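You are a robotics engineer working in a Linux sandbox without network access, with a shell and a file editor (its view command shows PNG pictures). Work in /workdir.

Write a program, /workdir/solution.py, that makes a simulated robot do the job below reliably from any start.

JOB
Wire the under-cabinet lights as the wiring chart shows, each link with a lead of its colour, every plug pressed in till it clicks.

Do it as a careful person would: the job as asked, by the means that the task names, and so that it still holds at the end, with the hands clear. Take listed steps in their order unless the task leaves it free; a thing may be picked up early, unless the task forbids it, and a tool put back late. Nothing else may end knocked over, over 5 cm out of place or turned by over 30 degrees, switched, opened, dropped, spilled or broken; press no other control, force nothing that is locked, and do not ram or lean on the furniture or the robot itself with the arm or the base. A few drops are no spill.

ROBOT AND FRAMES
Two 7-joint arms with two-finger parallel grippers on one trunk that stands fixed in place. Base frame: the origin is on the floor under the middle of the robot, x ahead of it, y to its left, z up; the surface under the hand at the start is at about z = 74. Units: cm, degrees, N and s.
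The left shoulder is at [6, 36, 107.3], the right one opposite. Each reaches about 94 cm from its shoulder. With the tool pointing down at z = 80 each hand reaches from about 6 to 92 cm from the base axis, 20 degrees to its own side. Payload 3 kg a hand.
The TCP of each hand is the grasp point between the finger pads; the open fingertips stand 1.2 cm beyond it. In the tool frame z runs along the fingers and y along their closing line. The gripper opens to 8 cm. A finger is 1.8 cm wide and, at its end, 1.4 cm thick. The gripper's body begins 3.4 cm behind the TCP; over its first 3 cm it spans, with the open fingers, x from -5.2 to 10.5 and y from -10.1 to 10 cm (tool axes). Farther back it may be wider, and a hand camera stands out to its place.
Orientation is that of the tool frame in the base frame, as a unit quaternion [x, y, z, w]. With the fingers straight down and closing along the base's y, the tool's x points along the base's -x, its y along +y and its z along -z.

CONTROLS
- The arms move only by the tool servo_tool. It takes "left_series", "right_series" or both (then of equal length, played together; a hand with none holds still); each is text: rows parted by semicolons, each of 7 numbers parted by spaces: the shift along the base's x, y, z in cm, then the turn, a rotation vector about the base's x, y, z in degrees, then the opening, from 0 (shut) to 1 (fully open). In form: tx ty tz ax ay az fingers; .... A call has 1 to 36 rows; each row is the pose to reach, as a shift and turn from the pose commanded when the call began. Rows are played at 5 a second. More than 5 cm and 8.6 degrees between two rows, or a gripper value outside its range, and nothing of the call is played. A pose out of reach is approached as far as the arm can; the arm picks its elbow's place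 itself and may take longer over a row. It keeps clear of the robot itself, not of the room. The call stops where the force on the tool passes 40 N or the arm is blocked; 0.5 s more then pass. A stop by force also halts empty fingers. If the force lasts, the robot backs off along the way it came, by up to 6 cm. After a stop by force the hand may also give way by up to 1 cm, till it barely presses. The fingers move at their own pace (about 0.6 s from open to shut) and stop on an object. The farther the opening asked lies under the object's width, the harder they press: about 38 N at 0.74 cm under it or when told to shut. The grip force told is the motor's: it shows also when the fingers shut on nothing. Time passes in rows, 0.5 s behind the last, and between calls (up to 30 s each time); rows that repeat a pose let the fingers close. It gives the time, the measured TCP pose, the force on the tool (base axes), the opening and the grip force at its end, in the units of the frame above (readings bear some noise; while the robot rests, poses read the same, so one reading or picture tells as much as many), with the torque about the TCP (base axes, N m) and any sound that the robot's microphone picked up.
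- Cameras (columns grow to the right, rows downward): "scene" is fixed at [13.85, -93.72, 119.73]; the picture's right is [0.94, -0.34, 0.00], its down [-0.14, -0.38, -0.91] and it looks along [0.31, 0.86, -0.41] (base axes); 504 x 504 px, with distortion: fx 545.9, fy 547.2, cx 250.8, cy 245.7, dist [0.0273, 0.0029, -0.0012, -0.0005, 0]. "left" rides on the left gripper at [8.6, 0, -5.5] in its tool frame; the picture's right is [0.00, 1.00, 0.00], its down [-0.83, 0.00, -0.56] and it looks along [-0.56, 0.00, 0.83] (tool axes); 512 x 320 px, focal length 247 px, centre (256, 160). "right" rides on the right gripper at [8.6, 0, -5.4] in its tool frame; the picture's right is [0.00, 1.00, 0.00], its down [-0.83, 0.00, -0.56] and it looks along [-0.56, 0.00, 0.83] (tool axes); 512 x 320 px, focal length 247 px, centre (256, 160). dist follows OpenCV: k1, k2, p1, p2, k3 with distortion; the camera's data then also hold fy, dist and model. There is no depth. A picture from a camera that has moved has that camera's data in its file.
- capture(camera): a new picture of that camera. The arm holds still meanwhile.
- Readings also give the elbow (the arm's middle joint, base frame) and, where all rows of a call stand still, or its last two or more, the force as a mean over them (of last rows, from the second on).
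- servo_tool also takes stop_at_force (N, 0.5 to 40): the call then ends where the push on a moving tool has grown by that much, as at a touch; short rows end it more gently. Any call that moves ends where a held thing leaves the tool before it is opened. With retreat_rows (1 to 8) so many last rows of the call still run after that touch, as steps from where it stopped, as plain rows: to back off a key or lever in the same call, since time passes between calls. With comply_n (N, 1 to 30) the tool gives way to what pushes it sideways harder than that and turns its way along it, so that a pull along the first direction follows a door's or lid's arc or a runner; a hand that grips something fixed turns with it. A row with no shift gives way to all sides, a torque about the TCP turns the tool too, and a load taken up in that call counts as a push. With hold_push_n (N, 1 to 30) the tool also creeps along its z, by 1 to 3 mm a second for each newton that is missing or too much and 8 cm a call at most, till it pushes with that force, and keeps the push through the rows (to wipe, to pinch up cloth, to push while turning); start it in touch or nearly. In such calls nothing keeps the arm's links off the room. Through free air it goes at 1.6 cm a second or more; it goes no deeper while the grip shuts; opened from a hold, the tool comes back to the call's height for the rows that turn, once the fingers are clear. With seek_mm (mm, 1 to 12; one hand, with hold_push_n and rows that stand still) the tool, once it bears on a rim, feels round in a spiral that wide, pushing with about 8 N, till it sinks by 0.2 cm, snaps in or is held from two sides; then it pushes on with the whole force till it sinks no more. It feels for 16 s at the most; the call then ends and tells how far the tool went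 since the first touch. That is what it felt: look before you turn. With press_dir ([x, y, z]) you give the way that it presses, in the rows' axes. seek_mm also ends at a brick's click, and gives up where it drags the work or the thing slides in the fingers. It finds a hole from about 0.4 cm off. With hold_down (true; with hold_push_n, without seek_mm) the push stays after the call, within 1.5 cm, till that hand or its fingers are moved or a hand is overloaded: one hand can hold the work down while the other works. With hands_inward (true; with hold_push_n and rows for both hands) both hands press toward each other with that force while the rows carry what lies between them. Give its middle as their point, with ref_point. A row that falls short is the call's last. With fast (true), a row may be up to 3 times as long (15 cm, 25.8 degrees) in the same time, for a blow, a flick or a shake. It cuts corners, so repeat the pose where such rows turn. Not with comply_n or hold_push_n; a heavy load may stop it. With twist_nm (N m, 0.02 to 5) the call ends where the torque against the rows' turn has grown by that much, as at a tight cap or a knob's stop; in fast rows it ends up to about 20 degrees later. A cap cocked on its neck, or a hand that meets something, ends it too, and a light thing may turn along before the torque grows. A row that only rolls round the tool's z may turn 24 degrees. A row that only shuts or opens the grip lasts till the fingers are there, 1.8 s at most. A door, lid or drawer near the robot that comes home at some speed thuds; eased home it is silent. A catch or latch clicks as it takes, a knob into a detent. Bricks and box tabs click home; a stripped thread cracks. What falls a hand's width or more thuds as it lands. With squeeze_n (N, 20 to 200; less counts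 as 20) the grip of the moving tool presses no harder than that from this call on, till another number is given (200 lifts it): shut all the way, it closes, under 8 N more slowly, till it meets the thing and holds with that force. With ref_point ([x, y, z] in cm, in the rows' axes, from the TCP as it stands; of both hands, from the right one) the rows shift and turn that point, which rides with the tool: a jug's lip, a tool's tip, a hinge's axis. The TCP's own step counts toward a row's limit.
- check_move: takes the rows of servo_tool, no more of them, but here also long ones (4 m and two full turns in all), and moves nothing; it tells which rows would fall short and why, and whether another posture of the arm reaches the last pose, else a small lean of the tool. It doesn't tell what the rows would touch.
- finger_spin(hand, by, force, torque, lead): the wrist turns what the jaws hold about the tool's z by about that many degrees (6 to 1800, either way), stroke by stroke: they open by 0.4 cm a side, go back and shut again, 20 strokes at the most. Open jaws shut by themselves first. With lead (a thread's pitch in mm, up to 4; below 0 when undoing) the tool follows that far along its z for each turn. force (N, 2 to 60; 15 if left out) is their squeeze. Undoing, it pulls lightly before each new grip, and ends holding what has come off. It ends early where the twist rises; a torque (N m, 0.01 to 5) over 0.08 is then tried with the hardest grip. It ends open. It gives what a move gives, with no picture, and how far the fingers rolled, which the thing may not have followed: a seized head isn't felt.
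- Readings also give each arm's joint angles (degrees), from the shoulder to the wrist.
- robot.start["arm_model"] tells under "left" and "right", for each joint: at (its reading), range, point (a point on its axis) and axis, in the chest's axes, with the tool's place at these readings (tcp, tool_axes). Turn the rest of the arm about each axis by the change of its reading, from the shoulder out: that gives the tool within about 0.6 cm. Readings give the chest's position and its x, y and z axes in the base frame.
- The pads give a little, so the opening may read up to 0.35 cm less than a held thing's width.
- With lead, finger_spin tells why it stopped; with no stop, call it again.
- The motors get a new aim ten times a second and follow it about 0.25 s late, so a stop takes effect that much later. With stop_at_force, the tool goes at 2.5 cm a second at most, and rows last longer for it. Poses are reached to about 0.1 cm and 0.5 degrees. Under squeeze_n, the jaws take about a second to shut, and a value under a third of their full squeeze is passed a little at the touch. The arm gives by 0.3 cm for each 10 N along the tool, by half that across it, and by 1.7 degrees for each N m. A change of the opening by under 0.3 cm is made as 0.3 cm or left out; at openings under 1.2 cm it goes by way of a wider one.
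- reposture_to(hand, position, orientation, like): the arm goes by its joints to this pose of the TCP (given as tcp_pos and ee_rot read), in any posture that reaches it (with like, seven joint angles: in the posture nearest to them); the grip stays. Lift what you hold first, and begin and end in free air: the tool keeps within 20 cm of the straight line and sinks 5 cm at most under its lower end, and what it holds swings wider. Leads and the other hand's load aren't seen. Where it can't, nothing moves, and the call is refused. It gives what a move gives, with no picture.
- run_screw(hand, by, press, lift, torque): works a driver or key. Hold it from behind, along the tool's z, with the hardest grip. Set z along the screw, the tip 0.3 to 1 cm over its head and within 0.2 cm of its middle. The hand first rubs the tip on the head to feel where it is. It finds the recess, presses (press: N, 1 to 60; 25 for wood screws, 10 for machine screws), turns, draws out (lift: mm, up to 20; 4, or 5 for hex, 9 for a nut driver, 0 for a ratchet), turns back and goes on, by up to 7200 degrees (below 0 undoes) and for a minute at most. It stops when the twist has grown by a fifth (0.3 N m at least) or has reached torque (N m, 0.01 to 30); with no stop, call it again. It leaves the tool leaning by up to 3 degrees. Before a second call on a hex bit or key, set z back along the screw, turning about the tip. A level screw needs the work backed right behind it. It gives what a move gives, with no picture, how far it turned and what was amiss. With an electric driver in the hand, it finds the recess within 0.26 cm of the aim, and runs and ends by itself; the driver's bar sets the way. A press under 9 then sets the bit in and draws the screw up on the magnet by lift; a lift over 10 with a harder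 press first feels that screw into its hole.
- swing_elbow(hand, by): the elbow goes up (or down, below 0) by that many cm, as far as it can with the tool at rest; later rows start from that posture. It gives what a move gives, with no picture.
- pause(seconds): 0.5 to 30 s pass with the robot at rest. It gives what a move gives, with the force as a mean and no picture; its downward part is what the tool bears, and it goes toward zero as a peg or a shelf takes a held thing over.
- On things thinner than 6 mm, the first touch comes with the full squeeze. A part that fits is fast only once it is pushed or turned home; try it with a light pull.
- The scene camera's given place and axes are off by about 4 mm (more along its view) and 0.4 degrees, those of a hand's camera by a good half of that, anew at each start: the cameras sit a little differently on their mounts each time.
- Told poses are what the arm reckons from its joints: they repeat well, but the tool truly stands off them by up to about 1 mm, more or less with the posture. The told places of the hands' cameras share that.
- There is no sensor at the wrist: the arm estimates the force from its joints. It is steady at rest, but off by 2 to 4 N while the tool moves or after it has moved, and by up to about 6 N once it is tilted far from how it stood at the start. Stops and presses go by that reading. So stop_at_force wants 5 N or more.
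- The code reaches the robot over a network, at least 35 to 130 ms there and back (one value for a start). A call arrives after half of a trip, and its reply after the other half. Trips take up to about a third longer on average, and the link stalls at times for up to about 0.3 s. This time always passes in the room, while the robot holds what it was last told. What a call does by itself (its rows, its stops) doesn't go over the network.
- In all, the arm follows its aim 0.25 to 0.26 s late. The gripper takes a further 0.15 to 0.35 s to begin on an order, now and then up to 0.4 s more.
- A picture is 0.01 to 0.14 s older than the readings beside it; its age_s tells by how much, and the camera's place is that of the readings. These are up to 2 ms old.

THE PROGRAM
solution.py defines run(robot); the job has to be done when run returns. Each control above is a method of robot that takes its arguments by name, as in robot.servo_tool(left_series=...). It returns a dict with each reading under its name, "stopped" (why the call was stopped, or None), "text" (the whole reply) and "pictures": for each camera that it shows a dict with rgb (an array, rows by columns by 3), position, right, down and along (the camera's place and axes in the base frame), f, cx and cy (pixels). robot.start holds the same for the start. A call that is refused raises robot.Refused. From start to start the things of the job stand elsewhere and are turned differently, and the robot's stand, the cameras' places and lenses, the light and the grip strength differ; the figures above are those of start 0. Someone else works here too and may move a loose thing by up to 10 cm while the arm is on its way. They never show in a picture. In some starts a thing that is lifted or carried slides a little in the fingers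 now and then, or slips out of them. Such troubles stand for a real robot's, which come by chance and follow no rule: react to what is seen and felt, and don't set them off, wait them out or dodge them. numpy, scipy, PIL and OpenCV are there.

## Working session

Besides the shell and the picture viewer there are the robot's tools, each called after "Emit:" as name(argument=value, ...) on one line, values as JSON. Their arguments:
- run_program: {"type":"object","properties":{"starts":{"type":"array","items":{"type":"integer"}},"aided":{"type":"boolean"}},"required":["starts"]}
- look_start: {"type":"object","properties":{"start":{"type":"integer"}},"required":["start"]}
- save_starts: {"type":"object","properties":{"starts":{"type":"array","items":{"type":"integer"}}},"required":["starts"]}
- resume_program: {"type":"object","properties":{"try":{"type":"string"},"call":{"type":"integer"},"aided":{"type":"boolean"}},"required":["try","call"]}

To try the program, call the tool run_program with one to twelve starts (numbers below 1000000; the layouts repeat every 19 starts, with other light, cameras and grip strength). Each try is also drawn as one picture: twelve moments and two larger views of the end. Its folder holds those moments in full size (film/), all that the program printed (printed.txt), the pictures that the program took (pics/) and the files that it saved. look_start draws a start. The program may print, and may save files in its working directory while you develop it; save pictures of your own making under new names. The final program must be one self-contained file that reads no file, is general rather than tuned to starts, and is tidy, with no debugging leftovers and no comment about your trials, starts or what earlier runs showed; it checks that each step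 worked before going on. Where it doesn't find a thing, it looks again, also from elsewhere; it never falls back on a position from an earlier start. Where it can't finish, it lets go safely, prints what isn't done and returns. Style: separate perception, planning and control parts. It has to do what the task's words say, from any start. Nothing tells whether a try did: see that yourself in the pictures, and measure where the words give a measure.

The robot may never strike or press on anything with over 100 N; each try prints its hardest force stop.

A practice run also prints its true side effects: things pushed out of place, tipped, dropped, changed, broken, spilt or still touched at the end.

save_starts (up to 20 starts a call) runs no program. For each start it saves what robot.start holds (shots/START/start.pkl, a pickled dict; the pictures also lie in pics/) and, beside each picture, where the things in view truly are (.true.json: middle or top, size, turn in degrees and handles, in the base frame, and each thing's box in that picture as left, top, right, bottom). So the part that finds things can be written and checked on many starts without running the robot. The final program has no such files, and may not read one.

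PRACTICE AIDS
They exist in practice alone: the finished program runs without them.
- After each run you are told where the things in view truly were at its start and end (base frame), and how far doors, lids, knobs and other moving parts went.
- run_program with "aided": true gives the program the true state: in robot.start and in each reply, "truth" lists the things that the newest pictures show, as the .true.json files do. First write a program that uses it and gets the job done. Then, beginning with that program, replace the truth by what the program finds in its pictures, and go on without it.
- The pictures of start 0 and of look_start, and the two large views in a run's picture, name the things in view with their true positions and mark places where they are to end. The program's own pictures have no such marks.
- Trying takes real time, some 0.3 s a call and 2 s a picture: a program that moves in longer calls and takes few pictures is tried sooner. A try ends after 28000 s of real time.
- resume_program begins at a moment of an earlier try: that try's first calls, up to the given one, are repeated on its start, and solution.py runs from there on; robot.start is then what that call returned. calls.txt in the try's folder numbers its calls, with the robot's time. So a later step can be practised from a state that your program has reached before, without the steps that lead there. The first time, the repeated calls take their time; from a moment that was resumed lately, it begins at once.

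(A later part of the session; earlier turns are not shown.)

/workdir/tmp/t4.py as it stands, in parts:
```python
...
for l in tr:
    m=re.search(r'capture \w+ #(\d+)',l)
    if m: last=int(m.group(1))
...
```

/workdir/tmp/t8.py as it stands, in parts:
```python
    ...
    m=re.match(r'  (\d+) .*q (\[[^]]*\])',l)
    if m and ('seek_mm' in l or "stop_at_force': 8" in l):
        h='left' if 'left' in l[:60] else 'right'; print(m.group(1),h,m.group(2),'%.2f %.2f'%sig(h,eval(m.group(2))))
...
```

Emit:
run_program(starts=[19,20,22,23,25,29], aided=true)

```text
start 19: the program ran to its end; ended at 996 s after 409 calls; force stops 0; side effects: none; picture: runs/010_start19/film.png
truly, at the start (base frame, cm): black link lead middle [31.7, 18.5, 74.3]; black barrel plug middle [37.2, 25.3, 74.6], turned -54.0 degrees; black barrel plug middle [39.8, 21.6, 74.6], turned -54.0 degrees; red link lead middle [30.0, 6.7, 74.3]; red barrel plug middle [38.6, 7.8, 74.6], turned -97.0 degrees; red barrel plug middle [38.1, 3.4, 74.6], turned -97.0 degrees; white link lead middle [31.4, -2.5, 74.3]; white barrel plug middle [39.8, -5.0, 74.6], turned -121.0 degrees; white barrel plug middle [37.5, -8.8, 74.6], turned -121.0 degrees; white link lead middle [35.5, -18.9, 74.3]; white barrel plug middle [44.0, -16.8, 74.6], turned -91.0 degrees; white barrel plug middle [43.9, -21.3, 74.6], turned -91.0 degrees; white link lead middle [34.2, -43.2, 74.3]; white barrel plug middle [43.0, -42.8, 74.6], turned -102.0 degrees; white barrel plug middle [42.0, -47.2, 74.6], turned -102.0 degrees; blue link lead middle [38.9, -32.1, 74.3]
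truly, at the end (base frame, cm): black link lead middle [55.6, 14.0, 88.1]; black barrel plug middle [54.0, 11.3, 79.9], turned 70.0 degrees; black barrel plug middle [53.9, 18.5, 80.2], turned 60.0 degrees; red link lead middle [55.4, 0.1, 87.9]; red barrel plug middle [53.9, -3.2, 79.8], turned 91.0 degrees; red barrel plug middle [53.9, 4.7, 79.8], turned 49.0 degrees; white link lead middle [59.8, -7.1, 81.8]; white barrel plug middle [61.9, -2.1, 79.3], turned 92.0 degrees; white barrel plug middle [53.8, -7.4, 79.9], turned 49.0 degrees; white link lead middle [59.1, -16.3, 81.4]; white barrel plug middle [53.8, -11.6, 79.9], turned 119.0 degrees; white barrel plug middle [61.9, -16.0, 79.2], turned 101.0 degrees; white link lead middle [56.6, -21.2, 85.3]; white barrel plug middle [53.8, -24.2, 79.3], turned -170.0 degrees; white barrel plug middle [53.9, -15.8, 79.8], turned 140.0 degrees; blue link lead middle [58.5, -39.9, 87.4]
white lead, hub 2 to range IN: the plug does not go home
white lead, hub 1 to sink IN: the plug does not go home
white lead, hub 3 to nook IN: no way is found to bring the plug to its socket
black lead, driver OUT to dimmer IN: the fingers missed the plug

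start 20: the program ran to its end; ended at 1156 s after 492 calls; force stops 0; side effects: none; picture: runs/010_start20/film.png
truly, at the start (base frame, cm): black link lead middle [43.3, 40.5, 74.3]; black barrel plug middle [51.8, 38.2, 74.6], turned -120.0 degrees; black barrel plug middle [49.5, 34.3, 74.6], turned -120.0 degrees; red link lead middle [40.3, 23.2, 74.3]; red barrel plug middle [49.0, 22.8, 74.6], turned -108.0 degrees; red barrel plug middle [47.6, 18.5, 74.6], turned -108.0 degrees; white link lead middle [41.1, 3.6, 74.3]; white barrel plug middle [46.5, 10.5, 74.6], turned -53.0 degrees; white barrel plug middle [49.2, 6.9, 74.6], turned -53.0 degrees; white link lead middle [39.7, -4.8, 74.3]; white barrel plug middle [47.9, -2.3, 74.6], turned -85.0 degrees; white barrel plug middle [48.3, -6.8, 74.6], turned -85.0 degrees; white link lead middle [37.4, -27.5, 74.3]; white barrel plug middle [45.0, -23.3, 74.6], turned -76.0 degrees; white barrel plug middle [46.1, -27.7, 74.6], turned -76.0 degrees; blue link lead middle [30.6, -11.8, 74.3]
truly, at the end (base frame, cm): black link lead middle [61.1, 30.4, 87.1]; black barrel plug middle [58.9, 33.5, 80.2], turned 160.0 degrees; black barrel plug middle [58.9, 26.3, 79.8], turned 70.0 degrees; red link lead middle [61.3, 16.2, 86.6]; red barrel plug middle [58.9, 19.6, 79.9], turned 110.0 degrees; red barrel plug middle [58.9, 11.8, 79.8], turned 90.0 degrees; white link lead middle [64.1, -1.5, 81.5]; white barrel plug middle [58.9, 3.3, 79.9], turned 129.0 degrees; white barrel plug middle [66.9, -1.0, 79.2], turned 100.0 degrees; white link lead middle [61.4, -1.6, 85.3]; white barrel plug middle [58.9, -9.2, 79.2], turned 99.0 degrees; white barrel plug middle [58.8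, 7.5, 79.9], turned 60.0 degrees; white link lead middle [66.1, 5.0, 84.4]; white barrel plug middle [58.9, -0.8, 79.8], turned 119.0 degrees; white barrel plug middle [67.0, 12.9, 79.3], turned 171.0 degrees; blue link lead middle [63.6, -24.5, 87.4]
white lead, hub 1 to sink IN: the fingers missed the plug
white lead, hub 1 to sink IN: the fingers missed the plug
white lead, hub 1 to sink IN: the fingers missed the plug
white lead, hub 1 to sink IN: the fingers missed the plug
white lead, hub 1 to sink IN: the fingers missed the plug
white lead, hub 3 to nook IN: the fingers missed the plug
black lead, driver OUT to dimmer IN: the plug does not go home

start 22: the program ran to its end; ended at 2223 s after 1138 calls; force stops 0; side effects: none; picture: runs/010_start22/film.png
truly, at the start (base frame, cm): black link lead middle [39.9, 33.9, 74.3]; black barrel plug middle [48.7, 33.9, 74.6], turned -105.0 degrees; black barrel plug middle [47.5, 29.6, 74.6], turned -105.0 degrees; red link lead middle [45.5, 22.8, 74.3]; red barrel plug middle [54.2, 22.7, 74.6], turned -105.0 degrees; red barrel plug middle [53.0, 18.3, 74.6], turned -105.0 degrees; white link lead middle [50.8, 8.2, 74.3]; white barrel plug middle [59.1, 10.9, 74.6], turned -87.0 degrees; white barrel plug middle [59.3, 6.4, 74.6], turned -87.0 degrees; white link lead middle [51.1, -12.1, 74.3]; white barrel plug middle [58.0, -6.8, 74.6], turned -67.0 degrees; white barrel plug middle [59.7, -10.9, 74.6], turned -67.0 degrees; white link lead middle [43.6, -24.8, 74.3]; white barrel plug middle [52.2, -23.0, 74.6], turned -93.0 degrees; white barrel plug middle [51.9, -27.5, 74.6], turned -93.0 degrees; blue link lead middle [50.3, -21.3, 74.3]
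truly, at the end (base frame, cm): black link lead middle [71.2, 24.9, 86.9]; black barrel plug middle [68.9, 28.5, 80.2], turned 120.0 degrees; black barrel plug middle [68.8, 21.3, 79.9], turned 111.0 degrees; red link lead middle [69.1, 11.4, 87.5]; red barrel plug middle [68.9, 14.7, 79.8], turned 141.0 degrees; red barrel plug middle [68.8, 6.8, 79.9], turned 92.0 degrees; white link lead middle [69.5, -3.8, 81.2]; white barrel plug middle [61.3, -2.8, 75.6], turned 105.0 degrees; white barrel plug middle [68.9, 2.6, 79.8], turned 50.0 degrees; white link lead middle [66.7, 4.7, 80.4]; white barrel plug middle [68.9, -1.6, 79.8], turned 130.0 degrees; white barrel plug middle [57.1, 2.2, 75.1], turned 114.0 degrees; white link lead middle [70.0, -9.7, 87.0]; white barrel plug middle [68.9, -5.7, 79.9], turned 132.0 degrees; white barrel plug middle [68.9, -14.2, 79.2], turned 91.0 degrees; blue link lead middle [68.7, -35.6, 80.4]
ub 2 to range IN: no tethered plug
white lead, hub 1 to sink IN: the fingers missed the plug
white lead, hub 1 to sink IN: the fingers missed the plug
white lead, hub 1 to sink IN: the fingers missed the plug
white lead, hub 1 to sink IN: the fingers missed the plug
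white lead, hub 1 to sink IN: the fingers missed the plug
black lead, driver OUT to dimmer IN: the plug does not go home
blue lead, corner IN to range OUT: no tethered plug
blue lead, corner IN to range OUT: no tethered plug
blue lead, corner IN to range OUT: no tethered plug
blue lead, corner IN to range OUT: no tethered plug
blue lead, corner IN to range OUT: no tethered plug
white lead, hub 2 to range IN: the fingers missed the plug
white lead, hub 2 to range IN: the fingers missed the plug
white lead, hub 2 to range IN: the fingers missed the plug
white lead, hub 2 to range IN: the fingers missed the plug
white lead, hub 2 to range IN: the fingers missed the plug
white lead, hub 1 to sink IN: the fingers missed the plug
white lead, hub 1 to sink IN: the fingers missed the plug
white lead, hub 1 to sink IN: the fingers missed the plug
white lead, hub 1 to sink IN: the fingers missed the plug
white lead, hub 1 to sink IN: the fingers missed the plug
blue lead, corner IN to range OUT: no tethered plug
blue lead, corner IN to range OUT: no tethered plug
blue lead, corner IN to range OUT: no tethered plug
blue lead, corner IN to range OUT: no tethered plug
blue lead, corner IN to range OUT: no tethered plug
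white lead, hub 2 to range IN: the fingers missed the plug
white lead, hub 2 to range IN: the fingers missed the plug
white lead, hub 2 to range IN: the fingers missed the plug
white lead, hub 2 to range IN: the fingers missed the plug
white lead, hub 2 to range IN: the fingers missed the plug
white lead, hub 1 to sink IN: the fingers missed the plug
white lead, hub 1 to sink IN: the fingers missed the plug
white lead, hub 1 to sink IN: the fingers missed the plug
white lead, hub 1 to sink IN: the fingers missed the plug
white lead, hub 1 to sink IN: the fingers missed the plug
blue lead, corner IN to range OUT: no tethered plug
blue lead, corner IN to range OUT: no tethered plug
blue lead, corner IN to range OUT: no tethered plug
blue lead, corner IN to range OUT: no tethered plug
blue lead, corner IN to range OUT: no tethered plug
Not done: the white link between hub 2 and range IN.
Not done: the white link between hub 1 and sink IN.
Not done: the blue link between corner IN and range OUT.

start 23: the program ran to its end; ended at 730 s after 297 calls; force stops 0; side effects: none; picture: runs/010_start23/film.png
truly, at the start (base frame, cm): black link lead middle [51.8, 34.7, 74.3]; black barrel plug middle [60.5, 35.4, 74.6], turned -100.0 degrees; black barrel plug middle [59.7, 31.0, 74.6], turned -100.0 degrees; red link lead middle [52.3, 15.1, 74.5]; red barrel plug middle [61.0, 17.2, 74.6], turned -91.0 degrees; red barrel plug middle [60.5, 12.1, 74.7], turned -94.0 degrees; white link lead middle [53.1, 10.1, 74.3]; white barrel plug middle [61.5, 7.6, 74.6], turned -121.0 degrees; white barrel plug middle [59.1, 3.8, 74.6], turned -122.0 degrees; white link lead middle [50.7, -11.6, 74.3]; white barrel plug middle [59.4, -10.5, 74.6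], turned -97.0 degrees; white barrel plug middle [58.8, -14.9, 74.6], turned -97.0 degrees; white link lead middle [44.9, -41.8, 74.3]; white barrel plug middle [50.6, -35.2, 74.6], turned -56.0 degrees; white barrel plug middle [53.1, -39.0, 74.6], turned -56.0 degrees; blue link lead middle [50.8, -25.0, 74.3]
truly, at the end (base frame, cm): black link lead middle [69.5, 20.4, 87.8]; black barrel plug middle [68.9, 23.5, 80.2], turned 141.0 degrees; black barrel plug middle [69.0, 16.3, 79.9], turned 100.0 degrees; red link lead middle [70.2, 5.2, 87.9]; red barrel plug middle [68.9, 1.8, 79.8], turned 78.0 degrees; red barrel plug middle [68.9, 9.7, 79.9], turned 60.0 degrees; white link lead middle [74.9, -1.7, 85.5]; white barrel plug middle [76.9, 3.0, 79.2], turned 49.0 degrees; white barrel plug middle [68.9, -2.4, 79.8], turned 50.0 degrees; white link lead middle [74.3, -11.0, 81.6]; white barrel plug middle [68.8, -6.6, 79.9], turned 119.0 degrees; white barrel plug middle [76.9, -11.0, 79.2], turned 91.0 degrees; white link lead middle [67.6, -14.0, 87.0]; white barrel plug middle [68.9, -10.8, 79.8], turned 141.0 degrees; white barrel plug middle [68.8, -19.2, 79.3], turned 90.0 degrees; blue link lead middle [74.4, -32.6, 84.7]

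start 25: the program ran to its end; ended at 2079 s after 1094 calls; force stops 1, the hardest at 48 N; side effects: none; picture: runs/010_start25/film.png
truly, at the start (base frame, cm): black link lead middle [27.3, 38.7, 74.3]; black barrel plug middle [34.5, 43.6, 74.6], turned -70.0 degrees; black barrel plug middle [36.0, 39.5, 74.6], turned -70.0 degrees; red link lead middle [38.2, 35.9, 74.3]; red barrel plug middle [46.6, 38.8, 74.6], turned -85.0 degrees; red barrel plug middle [46.7, 34.3, 74.6], turned -86.0 degrees; white link lead middle [36.8, 23.6, 74.3]; white barrel plug middle [45.4, 24.8, 74.6], turned -97.0 degrees; white barrel plug middle [44.9, 20.3, 74.6], turned -97.0 degrees; white link lead middle [39.2, 7.4, 74.3]; white barrel plug middle [47.6, 9.6, 74.6], turned -90.0 degrees; white barrel plug middle [47.6, 5.1, 74.6], turned -90.0 degrees; white link lead middle [34.1, -28.5, 74.3]; white barrel plug middle [39.9, -22.0, 74.6], turned -57.0 degrees; white barrel plug middle [42.4, -25.7, 74.6], turned -57.0 degrees; blue link lead middle [34.4, -2.5, 74.3]
truly, at the end (base frame, cm): black link lead middle [27.3, 38.7, 74.3]; black barrel plug middle [34.5, 43.6, 74.6], turned -70.0 degrees; black barrel plug middle [36.0, 39.5, 74.6], turned -70.0 degrees; red link lead middle [55.6, 20.2, 87.8]; red barrel plug middle [53.9, 16.8, 79.8], turned 77.0 degrees; red barrel plug middle [53.9, 24.7, 79.8], turned 69.0 degrees; white link lead middle [59.2, 13.8, 86.2]; white barrel plug middle [53.8, 12.6, 79.8], turned 89.0 degrees; white barrel plug middle [61.9, 18.0, 79.2], turned 79.0 degrees; white link lead middle [53.4, 2.3, 81.9]; white barrel plug middle [47.1, 6.3, 75.2], turned 82.0 degrees; white barrel plug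 middle [53.9, 8.4, 79.9], turned 60.0 degrees; white link lead middle [54.1, 0.4, 87.1]; white barrel plug middle [53.9, 4.2, 79.9], turned 130.0 degrees; white barrel plug middle [53.8, -4.2, 79.3], turned 81.0 degrees; blue link lead middle [58.7, -19.6, 87.4]
white lead, hub 2 to range IN: the fingers missed the plug
white lead, hub 2 to range IN: the fingers missed the plug
white lead, hub 2 to range IN: the fingers missed the plug
white lead, hub 2 to range IN: no tethered plug
white lead, hub 2 to range IN: no tethered plug
white lead, hub 1 to sink IN: something is in the fingers' way
white lead, hub 3 to nook IN: the fingers missed the plug
white lead, hub 3 to nook IN: the fingers missed the plug
white lead, hub 3 to nook IN: the fingers missed the plug
black lead, driver OUT to dimmer IN: no way is found to bring the plug to its socket
black lead, driver OUT to dimmer IN: no way is found to bring the plug to its socket
black lead, driver OUT to dimmer IN: no loose black lead is to be seen
black lead, driver OUT to dimmer IN: no way is found to bring the plug to its socket
black lead, driver OUT to dimmer IN: no way is found to bring the plug to its socket
white lead, hub 2 to range IN: no tethered plug
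white lead, hub 2 to range IN: no tethered plug
white lead, hub 2 to range IN: no tethered plug
white lead, hub 2 to range IN: the plug is no longer where it was
white lead, hub 2 to range IN: the fingers missed the plug
black lead, driver OUT to dimmer IN: no way is found to bring the plug to its socket
black lead, driver OUT to dimmer IN: no loose black lead is to be seen
black lead, driver OUT to dimmer IN: no loose black lead is to be seen
black lead, driver OUT to dimmer IN: no way is found to bring the plug to its socket
black lead, driver OUT to dimmer IN: no way is found to bring the plug to its socket
white lead, hub 2 to range IN: the plug is no longer where it was
white lead, hub 2 to range IN: the plug is no longer where it was
white lead, hub 2 to range IN: no tethered plug
white lead, hub 2 to range IN: no tethered plug
white lead, hub 2 to range IN: no tethered plug
black lead, driver OUT to dimmer IN: no way is found to bring the plug to its socket
black lead, driver OUT to dimmer IN: no loose black lead is to be seen
black lead, driver OUT to dimmer IN: no way is found to bring the plug to its socket
black lead, driver OUT to dimmer IN: no loose black lead is to be seen
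black lead, driver OUT to dimmer IN: no way is found to bring the plug to its socket
reposture_to was refused: it found no way there; nothing moved
Not done: the white link between hub 2 and range IN.
Not done: the black link between driver OUT and dimmer IN.

start 29: the program ran to its end; ended at 1920 s after 1025 calls; force stops 0; side effects: none; picture: runs/010_start29/film.png
truly, at the start (base frame, cm): black link lead middle [41.7, 26.3, 74.5]; black barrel plug middle [48.3, 32.2, 74.6], turned -62.0 degrees; black barrel plug middle [49.9, 28.6, 74.6], turned -60.0 degrees; red link lead middle [43.5, 21.0, 74.4]; red barrel plug middle [52.1, 21.8, 74.6], turned -100.0 degrees; red barrel plug middle [51.5, 17.2, 74.6], turned -100.0 degrees; white link lead middle [50.5, -0.6, 74.3]; white barrel plug middle [57.3, 4.9, 74.6], turned -65.0 degrees; white barrel plug middle [59.2, 0.8, 74.6], turned -65.0 degrees; white link lead middle [53.0, -8.8, 75.0]; white barrel plug middle [61.5, -7.0, 74.6], turned -95.0 degrees; white barrel plug middle [61.0, -11.4, 74.6], turned -95.0 degrees; white link lead middle [53.1, -23.7, 74.3]; white barrel plug middle [61.3, -26.7, 74.6], turned -125.0 degrees; white barrel plug middle [58.7, -30.4, 74.6], turned -125.0 degrees; blue link lead middle [44.3, -11.3, 74.3]
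truly, at the end (base frame, cm): black link lead middle [66.8, 21.3, 78.6]; black barrel plug middle [68.9, 28.6, 80.3], turned 120.0 degrees; black barrel plug middle [69.4, 10.5, 76.7], turned -122.0 degrees; red link lead middle [70.6, 9.0, 82.0]; red barrel plug middle [68.9, 6.9, 79.9], turned 170.0 degrees; red barrel plug middle [68.9, 14.7, 79.8], turned 60.0 degrees; white link lead middle [68.9, -3.9, 82.4]; white barrel plug middle [61.1, -2.8, 75.5], turned 91.0 degrees; white barrel plug middle [68.9, 2.6, 79.8], turned 49.0 degrees; white link lead middle [69.2, 5.3, 82.0]; white barrel plug middle [69.0, -1.5, 79.9], turned 129.0 degrees; white barrel plug middle [60.8, 5.5, 75.4], turned 85.0 degrees; white link lead middle [70.5, -9.8, 86.9]; white barrel plug middle [68.9, -5.8, 79.8], turned 130.0 degrees; white barrel plug middle [69.0, -14.2, 79.3], turned 100.0 degrees; blue link lead middle [74.5, -27.7, 85.1]
white lead, hub 2 to range IN: no tethered plug
white lead, hub 2 to range IN: no tethered plug
white lead, hub 2 to range IN: no tethered plug
white lead, hub 2 to range IN: no tethered plug
white lead, hub 2 to range IN: no tethered plug
white lead, hub 1 to sink IN: the fingers missed the plug
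white lead, hub 1 to sink IN: the fingers missed the plug
white lead, hub 1 to sink IN: the fingers missed the plug
white lead, hub 1 to sink IN: the fingers missed the plug
white lead, hub 1 to sink IN: the fingers missed the plug
black lead, driver OUT to dimmer IN: the plug is no longer where it was
black lead, driver OUT to dimmer IN: no tethered plug
black lead, driver OUT to dimmer IN: no tethered plug
black lead, driver OUT to dimmer IN: no tethered plug
black lead, driver OUT to dimmer IN: no tethered plug
white lead, hub 2 to range IN: no tethered plug
white lead, hub 2 to range IN: no tethered plug
white lead, hub 2 to range IN: no tethered plug
white lead, hub 2 to range IN: no tethered plug
white lead, hub 2 to range IN: no tethered plug
white lead, hub 1 to sink IN: no tethered plug
white lead, hub 1 to sink IN: no tethered plug
white lead, hub 1 to sink IN: no tethered plug
white lead, hub 1 to sink IN: no tethered plug
white lead, hub 1 to sink IN: no tethered plug
black lead, driver OUT to dimmer IN: no tethered plug
black lead, driver OUT to dimmer IN: no tethered plug
black lead, driver OUT to dimmer IN: no tethered plug
black lead, driver OUT to dimmer IN: no tethered plug
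black lead, driver OUT to dimmer IN: no tethered plug
white lead, hub 2 to range IN: no tethered plug
white lead, hub 2 to range IN: no tethered plug
white lead, hub 2 to range IN: no tethered plug
white lead, hub 2 to range IN: no tethered plug
white lead, hub 2 to range IN: no tethered plug
white lead, hub 1 to sink IN: no tethered plug
white lead, hub 1 to sink IN: no tethered plug
white lead, hub 1 to sink IN: no tethered plug
white lead, hub 1 to sink IN: no tethered plug
white lead, hub 1 to sink IN: no tethered plug
black lead, driver OUT to dimmer IN: no tethered plug
black lead, driver OUT to dimmer IN: no tethered plug
black lead, driver OUT to dimmer IN: no tethered plug
black lead, driver OUT to dimmer IN: no tethered plug
black lead, driver OUT to dimmer IN: no tethered plug
Not done: the white link between hub 2 and range IN.
Not done: the white link between hub 1 and sink IN.
Not done: the black link between driver OUT and dimmer IN.
```

```bash
cd /workdir && cat > dev/tr.py <<'E'
import sys,re
# compact trace: python dev/tr.py RUN [from_call] [to_call]
lo=int(sys.argv[2]) if len(sys.argv)>2 else 0; hi=int(sys.argv[3]) if len(sys.argv)>3 else 1e9
n=0; cap=None; prev=''
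for l in open(f'/workdir/runs/{sys.argv[1]}/trace.txt'):
    l=l.rstrip(); m=re.match(r'  (\d+) ',l)
    if m: n=int(m.group(1))
    c=re.search(r'capture \w+ #(\d+)',l)
    if c: cap=c.group(1)
    if lo<=n<=hi:
        if not m:
            if not l.startswith(('inspect','loose')) or 'all' in sys.argv: print(f'[{n} #{cap}]',l[:230])
        elif "stop_at_force': 8" in prev and "4 rows'}" in l: print(f'[{n}] closed w',re.search(r' w (\S+)',l).group(1))
        elif ('STOP' in l and 'seek_mm' not in l) or 'leant' in l or 'pop' in l or 'thud' in l or 'fall short' in l: print(f'[{n}]',re.sub(r'; the commanded.*?one','',l[l.find('STOP') if 'STOP' in l else l.find('}'):])[:170])
    prev=l
E
python dev/tr.py 010_start19 | grep -v "^\[[0-9]* #[0-9]*\] hover" | cut -c1-200
```

```text
[29 #10] board [50.06 -9.09 74.1  -0.1 ] 26 7 {'left': array([ 0.04, -0.08,  0.  ,  0.21,  0.05,  0.  ]), 'right': array([-0.01, -0.03,  0.04,  0.  ,  0.09, -0.13])}
[29 #10] ===== ('white', 'hub 2', 'range IN') False
[32 #10] transfer left 2.29 slant -58 offset -0.93 droll 180 grasp z [ 0.53  0.02 -0.85] end z [ 0.73  0.42 -0.53] 38
[34 #11] truth white barrel plug [44.0, -16.8, 74.6] yaw -91.0 tilt 90 | err [-0.07 -0.09  0.15] mine az -2 tilt 90
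[37] closed w 1.2
[41 #12] seek 0.0 [-0.14 -0.04 -2.75] radial -0.14 True
[44 #12] ===== ('white', 'hub 2', 'range IN') False
[54 #16] free [([-10.3, 4.0, 0.7], [0.86, -0.51, -0.01], 1, 0.99), ([-12.6, 0.2, 0.7], [0.86, -0.51, -0.01], 4, 0.93), ([-1.0, 3.0, 1.7], [-0.52, -0.43, -0.74], 28, 0.96), ([11.8, -12.8, 8.5], [-0.26,
[54 #16] truth white barrel plug [49.1, -6.0, 75.8] yaw 97.0 tilt 43 | err [ 0.04 -0.02  0.1 ] mine az -140 tilt 42
[57 #16] transfer left 3.28 slant -42 offset -0.9 droll 0 grasp z [ 0.15 -0.29 -0.95] end z [ 0.67  0.   -0.74] 28
[59 #17] truth white barrel plug [49.1, -6.0, 75.8] yaw 97.0 tilt 43 | err [ 0.06 -0.01  0.07] mine az -139 tilt 43
[62] closed w 1.23
[65 #18] seek 0.0 [ 0.69 -0.23 -0.96] radial 0.68 False
[67 #18] seek 0.7 [ 1.16 -0.2  -1.08] radial 1.15 False
[69 #18] seek -0.7 [-0.97 -0.16 -1.85] radial -0.98 False
[70 #18] rock -5.0 False
[71 #18] rock -10.0 False
[72 #18] rock -15.0 False
[73 #18] rock 5.0 False
[74 #18] rock 10.0 False
[75 #18] rock 15.0 False
[76 #18] rock -0.0 False
[79] closed w 2.13
[81 #18] SETBACK the plug does not go home
[82 #19] ===== ('white', 'hub 2', 'range IN') True
[92 #23] free [([-10.3, 4.0, 0.7], [0.86, -0.52, 0.02], -18, 0.99), ([-1.1, 2.4, 1.9], [-0.64, -0.11, -0.76], -26, 0.98), ([-12.6, 0.2, 0.6], [0.86, -0.51, -0.01], 94, 0.99), ([8.9, -12.8, 9.8], [-0.1
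[92 #23] truth white barrel plug [49.0, -6.6, 75.9] yaw 117.0 tilt 38 | err [ 0.   -0.07  0.18] mine az -170 tilt 41
[95 #23] transfer left 3.35 slant -34 offset -0.9 droll 30 grasp z [-0.11 -0.05 -0.99] end z [ 0.55  0.1  -0.83] 17
[97 #24] truth white barrel plug [49.0, -6.6, 75.9] yaw 117.0 tilt 38 | err [ 0.03 -0.03  0.14] mine az -171 tilt 37
[100] closed w 1.23
[103 #25] seek 0.0 [-0.27  0.11 -2.63] radial -0.25 False
[104 #25] rock -5.0 True
[107 #25] ===== ('white', 'hub 1', 'sink IN') False
[110] } right hand would fall short: row 10, 11, 12 (row 10: joint 7 at its end (1 is at the shoulder); short by 0.1 cm and 15.0 degrees; another posture of the arm reaches the
[112 #25] transfer right 2.44 slant -58 offset -0.93 droll 0 grasp z [ 0.46 -0.26 -0.85] end z [ 0.65 -0.55 -0.53] 79
[114 #26] truth white barrel plug [37.5, -8.8, 74.6] yaw -121.0 tilt 90 | err [-0.19  0.02  0.15] mine az -32 tilt 90
[117] closed w 1.2
[121 #27] seek 0.0 [-0.11  0.09 -2.69] radial -0.15 True
[124 #27] ===== ('white', 'hub 1', 'sink IN') False
[134 #31] free [([-1.7, -3.8, 1.6], [-0.58, 0.5, -0.64], 49, 0.99), ([3.4, 1.7, 7.1], [-0.5, -0.03, 0.86], -19, 0.55), ([12.0, -6.9, 6.5], [-0.13, -0.03, -0.99], 5, 0.44), ([-0.3, 4.9, 9.3], [0.19, 0.
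[134 #31] truth white barrel plug [48.4, -12.9, 75.6] yaw 77.0 tilt 50 | err [ 0.03 -0.07  0.13] mine az 139 tilt 50
[138 #31] transfer left 3.14 slant -34 offset -0.9 droll 90 grasp z [-0.04  0.52 -0.85] end z [ 0.55 -0.1  -0.83] 40
[140 #32] truth white barrel plug [48.4, -12.9, 75.6] yaw 77.0 tilt 50 | err [ 0.05 -0.06  0.15] mine az 137 tilt 46
[143] closed w 1.23
[146 #33] seek 0.0 [-0.06 -0.64 -1.08] radial 0.05 False
[148 #33] seek 0.7 [ 0.35 -0.8  -1.13] radial 0.48 False
[150 #33] seek -0.7 [-1.82 -0.11 -3.45] radial -1.78 False
[151 #33] rock -5.0 False
[152 #33] rock -10.0 False
[153 #33] rock -15.0 False
[154 #33] rock 5.0 False
[155 #33] rock 10.0 False
[156 #33] rock 15.0 False
[157 #33] rock -0.0 False
[160] closed w 2.13
[162 #33] SETBACK the plug does not go home
[163 #34] ===== ('white', 'hub 1', 'sink IN') True
[173 #38] free [([-1.6, -3.5, 2.1], [-0.46, -0.06, -0.89], -21, 0.99), ([2.2, 1.5, 9.7], [-0.66, 0.03, 0.75], 14, 0.56), ([-0.4, 4.7, 9.1], [0.19, 0.01, -0.98], 41, 0.53), ([3.3, -3.0, 5.9], [-0.84, -
[173 #38] truth white barrel plug [48.4, -12.5, 76.2] yaw 118.0 tilt 27 | err [ 0.07 -0.09  0.1 ] mine az -172 tilt 27
[176 #38] transfer left 3.13 slant 34 offset 0.9 droll 165 grasp z [ 0.1   0.07 -0.99] end z [ 0.56  0.   -0.83] 72
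[178 #39] truth white barrel plug [48.4, -12.5, 76.2] yaw 118.0 tilt 27 | err [ 0.09 -0.1   0.1 ] mine az -172 tilt 27
[181] closed w 1.23
[184 #40] seek 0.0 [-0.08  0.07 -2.75] radial 0.08 True
[187 #40] ===== ('white', 'hub 3', 'nook IN') False
[187 #40] SETBACK no way is found to bring the plug to its socket
[188 #41] ===== ('white', 'hub 3', 'nook IN') True
[207 #45] transfer right 14.11 slant -75 offset -0.93 droll 0 grasp z [ 0.25 -0.05 -0.97] end z [ 0.62  0.74 -0.26] 1
[209 #46] truth white barrel plug [42.0, -47.2, 74.6] yaw -102.0 tilt 90 | err [-0.08 -0.02  0.15] mine az -12 tilt 90
[212] closed w 1.2
[216 #47] seek 0.0 [ 0.   -0.09 -2.67] radial -0.07 True
[219 #47] ===== ('white', 'hub 3', 'nook IN') True
[229 #51] free [([-1.2, -1.8, 1.8], [-0.61, -0.36, -0.7], -10, 0.94), ([11.7, -17.9, 8.4], [-0.08, -0.97, -0.24], 16, 0.62), ([12.9, 6.3, -0.0], [0.38, 0.81, 0.44], 26, 0.42), ([2.6, 5.6, 4.4], [-0.76
[229 #51] truth white barrel plug [48.9, -10.8, 75.8] yaw -143.0 tilt 43 | err [-0.03 -0.01  0.2 ] mine az -149 tilt 45
[233 #51] transfer left 2.7 slant 50 offset 0.9 droll 150 grasp z [ 0.18 -0.2  -0.96] end z [ 0.75  0.13 -0.64] 41
[235 #52] truth white barrel plug [48.9, -10.8, 75.8] yaw -143.0 tilt 43 | err [-0.04 -0.04  0.23] mine az -149 tilt 45
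[238] closed w 1.23
[241 #53] seek 0.0 [-0.4  -0.06 -2.77] radial 0.42 True
[244 #53] ===== ('red', 'dimmer OUT', 'hub IN') False
[247 #53] transfer right 3.04 slant -58 offset -0.93 droll 0 grasp z [ 0.53 -0.05 -0.85] end z [ 0.65 -0.55 -0.53] 69
[249 #54] truth red barrel plug [38.1, 3.4, 74.6] yaw -97.0 tilt 90 | err [-0.27 -0.05  0.15] mine az -8 tilt 90
[252] closed w 1.2
[256 #55] seek 0.0 [-0.08  0.16 -2.59] radial -0.15 True
[259 #55] ===== ('red', 'dimmer OUT', 'hub IN') False
[269 #59] free [([-1.4, 8.3, 1.6], [-0.54, 0.49, -0.68], 48, 0.99)]
[269 #59] truth red barrel plug [48.7, -0.8, 75.7] yaw 74.0 tilt 48 | err [ 0.06 -0.08  0.07] mine az 138 tilt 47
[273 #59] transfer left 2.52 slant 50 offset 0.9 droll 105 grasp z [ 0.23  0.26 -0.94] end z [ 0.77  0.   -0.64] 69
[275 #60] truth red barrel plug [48.7, -0.8, 75.7] yaw 74.0 tilt 48 | err [ 0.07 -0.1   0.05] mine az 138 tilt 47
[278] closed w 1.23
[281 #61] seek 0.0 [-0.13 -0.01 -2.47] radial 0.13 False
[282 #61] rock 5.0 True
[285 #61] ===== ('black', 'driver OUT', 'dimmer IN') False
[288 #61] transfer right 2.68 slant -65 offset -0.93 droll 0 grasp z [ 0.34  0.25 -0.91] end z [ 0.78 -0.45 -0.42] 36
[290 #62] truth black barrel plug [39.8, 21.6, 74.6] yaw -54.0 tilt 90 | err [-0.08 -0.21  0.15] mine az 35 tilt 90
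[293] closed w 1.2
[297 #63] seek 0.0 [-0.18  0.2  -2.65] radial -0.27 True
[300 #63] ===== ('black', 'driver OUT', 'dimmer IN') False
[310 #67] free [([-1.0, 21.9, 1.6], [-0.49, 0.37, -0.79], -31, 0.97), ([9.3, 15.3, 2.9], [-0.69, 0.42, 0.59], 18, 0.63)]
[310 #67] truth black barrel plug [49.1, 12.9, 75.8] yaw 83.0 tilt 42 | err [ 0.03 -0.13  0.03] mine az 143 tilt 38
[313 #67] transfer right 1.94 slant -34 offset -0.9 droll 0 grasp z [ 0.07  0.31 -0.95] end z [ 0.53 -0.19 -0.83] 52
[315 #68] truth black barrel plug [49.1, 12.9, 75.8] yaw 83.0 tilt 42 | err [ 0.07 -0.15 -0.05] mine az 142 tilt 36
[318] closed w 1.65
[321 #68] SETBACK the fingers missed the plug
[322 #69] ===== ('black', 'driver OUT', 'dimmer IN') True
[332 #73] free [([-2.2, 22.0, 1.5], [-0.66, 0.33, -0.68], 48, 0.9), ([9.5, 15.5, 2.7], [-0.64, 0.54, 0.55], 20, 0.68)]
[332 #73] truth black barrel plug [48.0, 12.9, 75.7] yaw 97.0 tilt 48 | err [-0.02 -0.03  0.  ] mine az 153 tilt 47
[335 #73] transfer right 2.85 slant -42 offset -0.9 droll 75 grasp z [ 0.01  0.33 -0.94] end z [ 0.63 -0.23 -0.74] 61
[337 #74] truth black barrel plug [48.0, 12.9, 75.7] yaw 97.0 tilt 48 | err [ 0.02 -0.07 -0.1 ] mine az 153 tilt 42
[340] closed w 1.23
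[343 #75] seek 0.0 [ 0.41 -0.14 -2.19] radial 0.43 False
[344 #75] rock 5.0 True
[347 #75] ===== ('blue', 'corner IN', 'range OUT') False
[348 #75]   REFUSED reposture_to {'hand': 'left', 'position': [44.0, -33.5, 106.0], 'orientation': [0.9, 0.1, 0.4, -0.0], 'like': [75.1, 47.3, -6.3, 58.6, -47.2, 74.8, -82.1]} it found no way there; n
[350] } left hand would fall short: row 10, 11, 12 (row 10: the arm would meet the other arm; short by 0.2 cm and 79.0 degrees; another posture of the arm reaches the last pose
[352 #75] transfer left 2.96 slant 46 offset 0.93 droll 180 grasp z [ 0.68  0.16 -0.72] end z [ 0.62 -0.36 -0.69] 18
[354 #76] truth white barrel plug [53.8, -24.2, 79.3] yaw -170.0 tilt 2 | err [-6.16 -8.07 -4.55] mine az 7 tilt 90
[357] closed w 1.23
[361 #77] seek 0.0 [-0.1   0.04 -2.75] radial 0.11 True
[364 #77] ===== ('blue', 'corner IN', 'range OUT') False
[375 #81] free [([-1.3, -34.4, 1.4], [-0.61, 0.41, -0.68], -27, 0.87)]
[375 #81] truth white barrel plug [53.8, -24.2, 79.3] yaw -170.0 tilt 2 | err [ -5.04 -19.36  -3.69] mine az 146 tilt 47
[378 #81] transfer right 3.09 slant 50 offset 0.9 droll 180 grasp z [ 0.18  0.3  -0.94] end z [ 0.38  0.66 -0.64] 12
[380 #82] truth white barrel plug [53.8, -24.2, 79.3] yaw -170.0 tilt 2 | err [ -5.04 -19.36  -3.71] mine az 146 tilt 47
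[383] closed w 1.23
[386 #83] seek 0.0 [ 0.13  0.29 -2.85] radial -0.3 True
```

```bash
cd /workdir && cat > dev/stat.py <<'E'
import sys,re,glob,pickle,numpy as np
from scipy.spatial.transform import Rotation
rows=[]
for d in sorted(glob.glob(f'/workdir/runs/{sys.argv[1]}_start*')):
    L=pickle.load(open(d+'/log.pkl','rb')); cur=None; prev=''; teth=False
    for l in open(d+'/trace.txt'):
        if l.startswith('====='): link=l; teth=False
        if l.startswith('free'): teth=True
        m=re.match(r'transfer (\w+) (\S+) slant (\S+) offset (\S+) droll (\S+)',l)
        if m: cur=dict(run=d.split('start')[-1],link=re.findall("'(.*?)'",link),teth=teth,hand=m[1],cost=float(m[2]),slant=int(m[3]),off=float(m[4]),droll=int(m[5]),w=None,tilt=None,res='',n=0,err=''); rows.append(cur)
        if cur is not None:
            c=re.match(r'  (\d+) ',l)
            if c and not cur['n']: cur['n']=int(c[1])
            if l.startswith('truth') and not cur['err']: cur['err']=re.sub(r'.*yaw (\S+) tilt (\S+) \| err (\[.*\]) mine az (\S+) tilt (\S+)\n',r't\2/\5',l)
            if "stop_at_force': 8" in prev and "4 rows'}" in l and cur['w'] is None: cur['w']=float(re.search(r' w (\S+)',l)[1])
            c=re.search(r'capture (left|right) #(\d+)',l)
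            if c and cur['w'] and 1<cur['w'] and cur['tilt'] is None and not cur['res']:
                st=L[int(c[2])][3]; tcp=np.array(st[c[1]+'_tcp_pos'])
                T=[t for t in st['truth'] or [] if 'plug' in t['name'] and np.linalg.norm(t['centre']-tcp)<2.5]
                cur['tilt']=T[0].get('tilt',0) if T else -1
                if T:
                    R=Rotation.from_quat(st[c[1]+'_ee_rot']).as_matrix(); x=np.cross(R[:,1],[0,0,-1.]); e=np.array(T[0]['centre'])-tcp
                    cur['e']='dx %.2f dz %.2f'%(e@x+cur['off'],e[2]+0.7)
            if l.startswith(('seek','rock')): cur['res']+=l[0].upper() if 'True' in l else l[0]
            if l.startswith('SETBACK'): cur['res']+=' '+l[8:40].strip(); cur=None
            elif l.startswith('====='): cur=None
        prev=l
for r in sorted(rows,key=lambda r:(r['teth'],r['slant'])):
    if len(sys.argv)>2 and not eval(sys.argv[2],r): continue
    print('T' if r['teth'] else 'L',r['run'],r['n'],r['link'][1],r['hand'][0],'%.1f'%r['cost'],'sl',r['slant'],r['off'],'dr',r['droll'],r['err'],'w',r['w'],'tilt',r['tilt'],r.get('e',''),r['res'])
E
mv dev/stat.py dev/st.py; python dev/st.py 010 "teth and not (run in ('22','25','29') and n>560)"; python dev/st.py 010 "not teth and res!='S'"; python dev/st.py 010 "not teth and res=='S'" | wc -l
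```

```text
T 22 423 driver OUT l 4.2 sl -72 -0.9 dr 90 t28/32 w 1.25 tilt 2 dx -0.18 dz -0.21 S
T 29 303 dimmer OUT r 3.9 sl -72 -0.9 dr 15 t84/81 w 1.19 tilt 15 dx 0.14 dz -0.46 srrrR
T 29 375 driver OUT l 3.1 sl -72 -0.9 dr 180 t75/72 w 1.19 tilt 7 dx 0.06 dz -0.28 S
T 20 286 dimmer OUT r 2.8 sl -60 -0.9 dr 15 t47/48 w 1.25 tilt 1 dx 0.01 dz -0.07 S
T 22 347 dimmer OUT l 2.7 sl -60 -0.9 dr 15 t50/51 w 1.25 tilt 1 dx 0.12 dz -0.18 S
T 23 227 driver OUT l 3.5 sl -60 -0.3 dr 0 t51/51 w 1.28 tilt 5 dx -0.67 dz -0.90 sS
T 25 297 hub 3 r 3.0 sl -60 -0.9 dr 60 t50/51 w 1.63 tilt None   the fingers missed the plug
T 25 341 hub 3 r 3.4 sl -60 -0.9 dr 60 t51/50 w 1.22 tilt 1 dx -0.04 dz -0.14 S
T 25 275 hub 3 r 2.2 sl -50 -0.9 dr 15 t52/48 w 1.68 tilt None   the fingers missed the plug
T 25 319 hub 3 r 3.3 sl -50 -0.9 dr 60 t50/51 w 1.68 tilt None   the fingers missed the plug
T 19 58 hub 2 l 3.3 sl -42 -0.9 dr 0 t43/43 w 1.23 tilt 7 dx -0.96 dz -0.99 sssrrrrrrr the plug does not go home
T 19 336 driver OUT r 2.9 sl -42 -0.9 dr 75 t48/42 w 1.23 tilt 10 dx -0.29 dz -0.11 sR
T 20 98 hub 1 r 3.3 sl -42 -0.9 dr 75 t47/46 w 1.67 tilt None   the fingers missed the plug
T 20 120 hub 1 r 4.1 sl -42 -0.9 dr 60 t51/50 w 1.71 tilt None   the fingers missed the plug
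T 20 142 hub 1 r 3.8 sl -42 -0.9 dr 75 t50/49 w 1.67 tilt None   the fingers missed the plug
T 20 186 hub 1 r 4.2 sl -42 -0.9 dr 60 t51/50 w 1.71 tilt None   the fingers missed the plug
T 20 330 driver OUT l 3.4 sl -42 -0.9 dr 15 t47/45 w 1.22 tilt 20 dx 0.20 dz -0.41 sss the plug does not go home
T 22 125 hub 2 l 8.6 sl -42 -0.9 dr 45 t59/58 w 1.7 tilt None   the fingers missed the plug
T 22 200 hub 1 r 4.0 sl -42 -0.9 dr 60 t56/54 w 1.73 tilt None   the fingers missed the plug
T 22 244 hub 1 r 4.6 sl -42 -0.9 dr 60 t57/56 w 1.73 tilt None   the fingers missed the plug
T 22 266 hub 1 r 4.2 sl -42 -0.9 dr 60 t56/54 w 1.73 tilt None   the fingers missed the plug
T 23 63 hub 2 l 3.8 sl -42 -0.9 dr 15 t50/50 w 1.24 tilt 2 dx -0.29 dz -0.58 S
T 23 104 hub 1 r 3.9 sl -42 -0.9 dr 90 t50/50 w 1.24 tilt 4 dx -0.68 dz -0.73 S
T 25 63 hub 2 l 4.3 sl -42 -0.9 dr 75 t50/53 w 1.68 tilt None   the fingers missed the plug
T 25 85 hub 2 l 7.5 sl -42 -0.9 dr 45 t60/59 w 1.68 tilt None   the fingers missed the plug
T 25 107 hub 2 l 3.5 sl -42 -0.9 dr 75 t50/50 w 0.0 tilt None   the fingers missed the plug
T 25 170 hub 1 r 4.7 sl -42 -0.9 dr 75 t47/46 w 3.38 tilt None   something is in the fingers' way
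T 25 235 hub 1 r 2.0 sl -42 -0.9 dr 0 t35/35 w 1.22 tilt 2 dx -0.07 dz -0.31 S
T 29 135 hub 1 r 3.9 sl -42 -0.9 dr 90 t50/47 w 1.69 tilt None   the fingers missed the plug
T 29 179 hub 1 r 4.7 sl -42 -0.9 dr 60 t55/55 w 1.73 tilt None   the fingers missed the plug
T 29 201 hub 1 r 5.3 sl -42 -0.9 dr 60 t55/54 w 1.73 tilt None   the fingers missed the plug
T 29 223 hub 1 r 5.5 sl -42 -0.9 dr 60 t55/54 w 1.73 tilt None   the fingers missed the plug
T 19 96 hub 2 l 3.4 sl -34 -0.9 dr 30 t38/37 w 1.23 tilt 1 dx -0.00 dz -0.07 sR
T 19 139 hub 1 l 3.1 sl -34 -0.9 dr 90 t50/46 w 1.23 tilt 12 dx -0.95 dz -0.91 sssrrrrrrr the plug does not go home
T 19 314 driver OUT r 1.9 sl -34 -0.9 dr 0 t42/36 w 1.65 tilt None   the fingers missed the plug
T 20 59 hub 2 l 2.6 sl -34 -0.9 dr 15 t44/44 w 1.25 tilt 1 dx 0.09 dz -0.09 S
T 20 164 hub 1 r 4.7 sl -34 -0.9 dr 60 t52/51 w 1.75 tilt None   the fingers missed the plug
T 20 454 hub 1 l 3.9 sl -34 -0.9 dr 15 t44/44 w 1.25 tilt 6 dx -0.71 dz -0.82 ssrrrrrrR
T 22 61 hub 2 l 3.5 sl -34 -0.9 dr 0 t49/49 w 1.7 tilt None   the fingers missed the plug
T 22 104 hub 2 l 4.5 sl -34 -0.9 dr 75 t52/52 w 3.3 tilt None   something is in the fingers' way
T 22 178 hub 1 r 2.7 sl -34 -0.9 dr 90 t49/48 w 1.66 tilt None   the fingers missed the plug
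T 22 385 driver OUT l 3.3 sl -34 -0.9 dr 30 t39/33 w 1.25 tilt 14 dx -0.86 dz -0.46 sssrrrrrrr the plug does not go home
T 29 157 hub 1 r 2.9 sl -34 -0.9 dr 75 t50/49 w 1.73 tilt None   the fingers missed the plug
T 19 177 hub 1 l 3.1 sl 34 0.9 dr 165 t27/27 w 1.23 tilt 1 dx -0.08 dz -0.20 S
T 22 83 hub 2 l 4.3 sl 34 0.9 dr 165 t52/53 w 3.3 tilt None   something is in the fingers' way
T 22 222 hub 1 r 4.9 sl 34 0.9 dr 120 t55/56 w 1.73 tilt None   the fingers missed the plug
T 22 543 hub 2 l 4.7 sl 34 0.9 dr 135 t52/53 w 1.73 tilt None   the fingers missed the plug
T 25 192 hub 1 l 3.1 sl 34 0.9 dr 0 t1/1 w 1.22 tilt 1 dx -0.01 dz -0.01 S
T 20 245 hub 3 l 2.6 sl 42 0.9 dr 105 t57/57 w 1.25 tilt 2 dx -0.07 dz -0.13 S
T 20 372 driver OUT l 2.9 sl 42 0.9 dr 165 t27/22 w 1.22 tilt 6 dx -0.08 dz -0.19 S
T 19 234 hub 3 l 2.7 sl 50 0.9 dr 150 t43/45 w 1.23 tilt 3 dx -0.24 dz -0.07 S
T 19 274 dimmer OUT l 2.5 sl 50 0.9 dr 105 t48/47 w 1.23 tilt 0 dx 0.11 dz -0.08 sR
T 19 379 corner IN r 3.1 sl 50 0.9 dr 180 t2/47 w 1.23 tilt -1  S
T 20 223 hub 3 l 2.3 sl 50 0.3 dr 120 t57/57 w 1.67 tilt None   the fingers missed the plug
T 20 411 corner IN r 2.9 sl 50 0.9 dr 180 t0/49 w 1.25 tilt -1  S
T 22 307 hub 3 l 1.9 sl 50 0.9 dr 180 t42/44 w 1.25 tilt 2 dx 0.06 dz -0.19 S
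T 23 145 hub 3 l 1.8 sl 50 0.9 dr 180 t50/50 w 1.24 tilt 1 dx -0.05 dz -0.20 S
T 23 186 dimmer OUT r 1.7 sl 50 0.9 dr 105 t44/42 w 1.24 tilt 1 dx -0.02 dz -0.21 S
T 23 268 corner IN r 2.7 sl 50 0.9 dr 180 t4/53 w 1.24 tilt -1  S
T 25 381 dimmer OUT r 1.8 sl 50 0.9 dr 105 t43/41 w 1.24 tilt 1 dx -0.15 dz 0.03 S
T 25 528 corner IN r 3.2 sl 50 0.9 dr 180 t3/48 w 1.22 tilt -1  S
T 29 261 hub 3 l 1.8 sl 50 0.9 dr 180 t39/41 w 1.22 tilt 2 dx -0.21 dz -0.23 sR
T 29 506 corner IN r 2.7 sl 50 0.9 dr 180 t3/51 w 1.22 tilt -1  S
L 29 323 driver OUT r 4.5 sl 46 0.93 dr 0 t75/90 w None tilt None   the plug is no longer where it w
34
```

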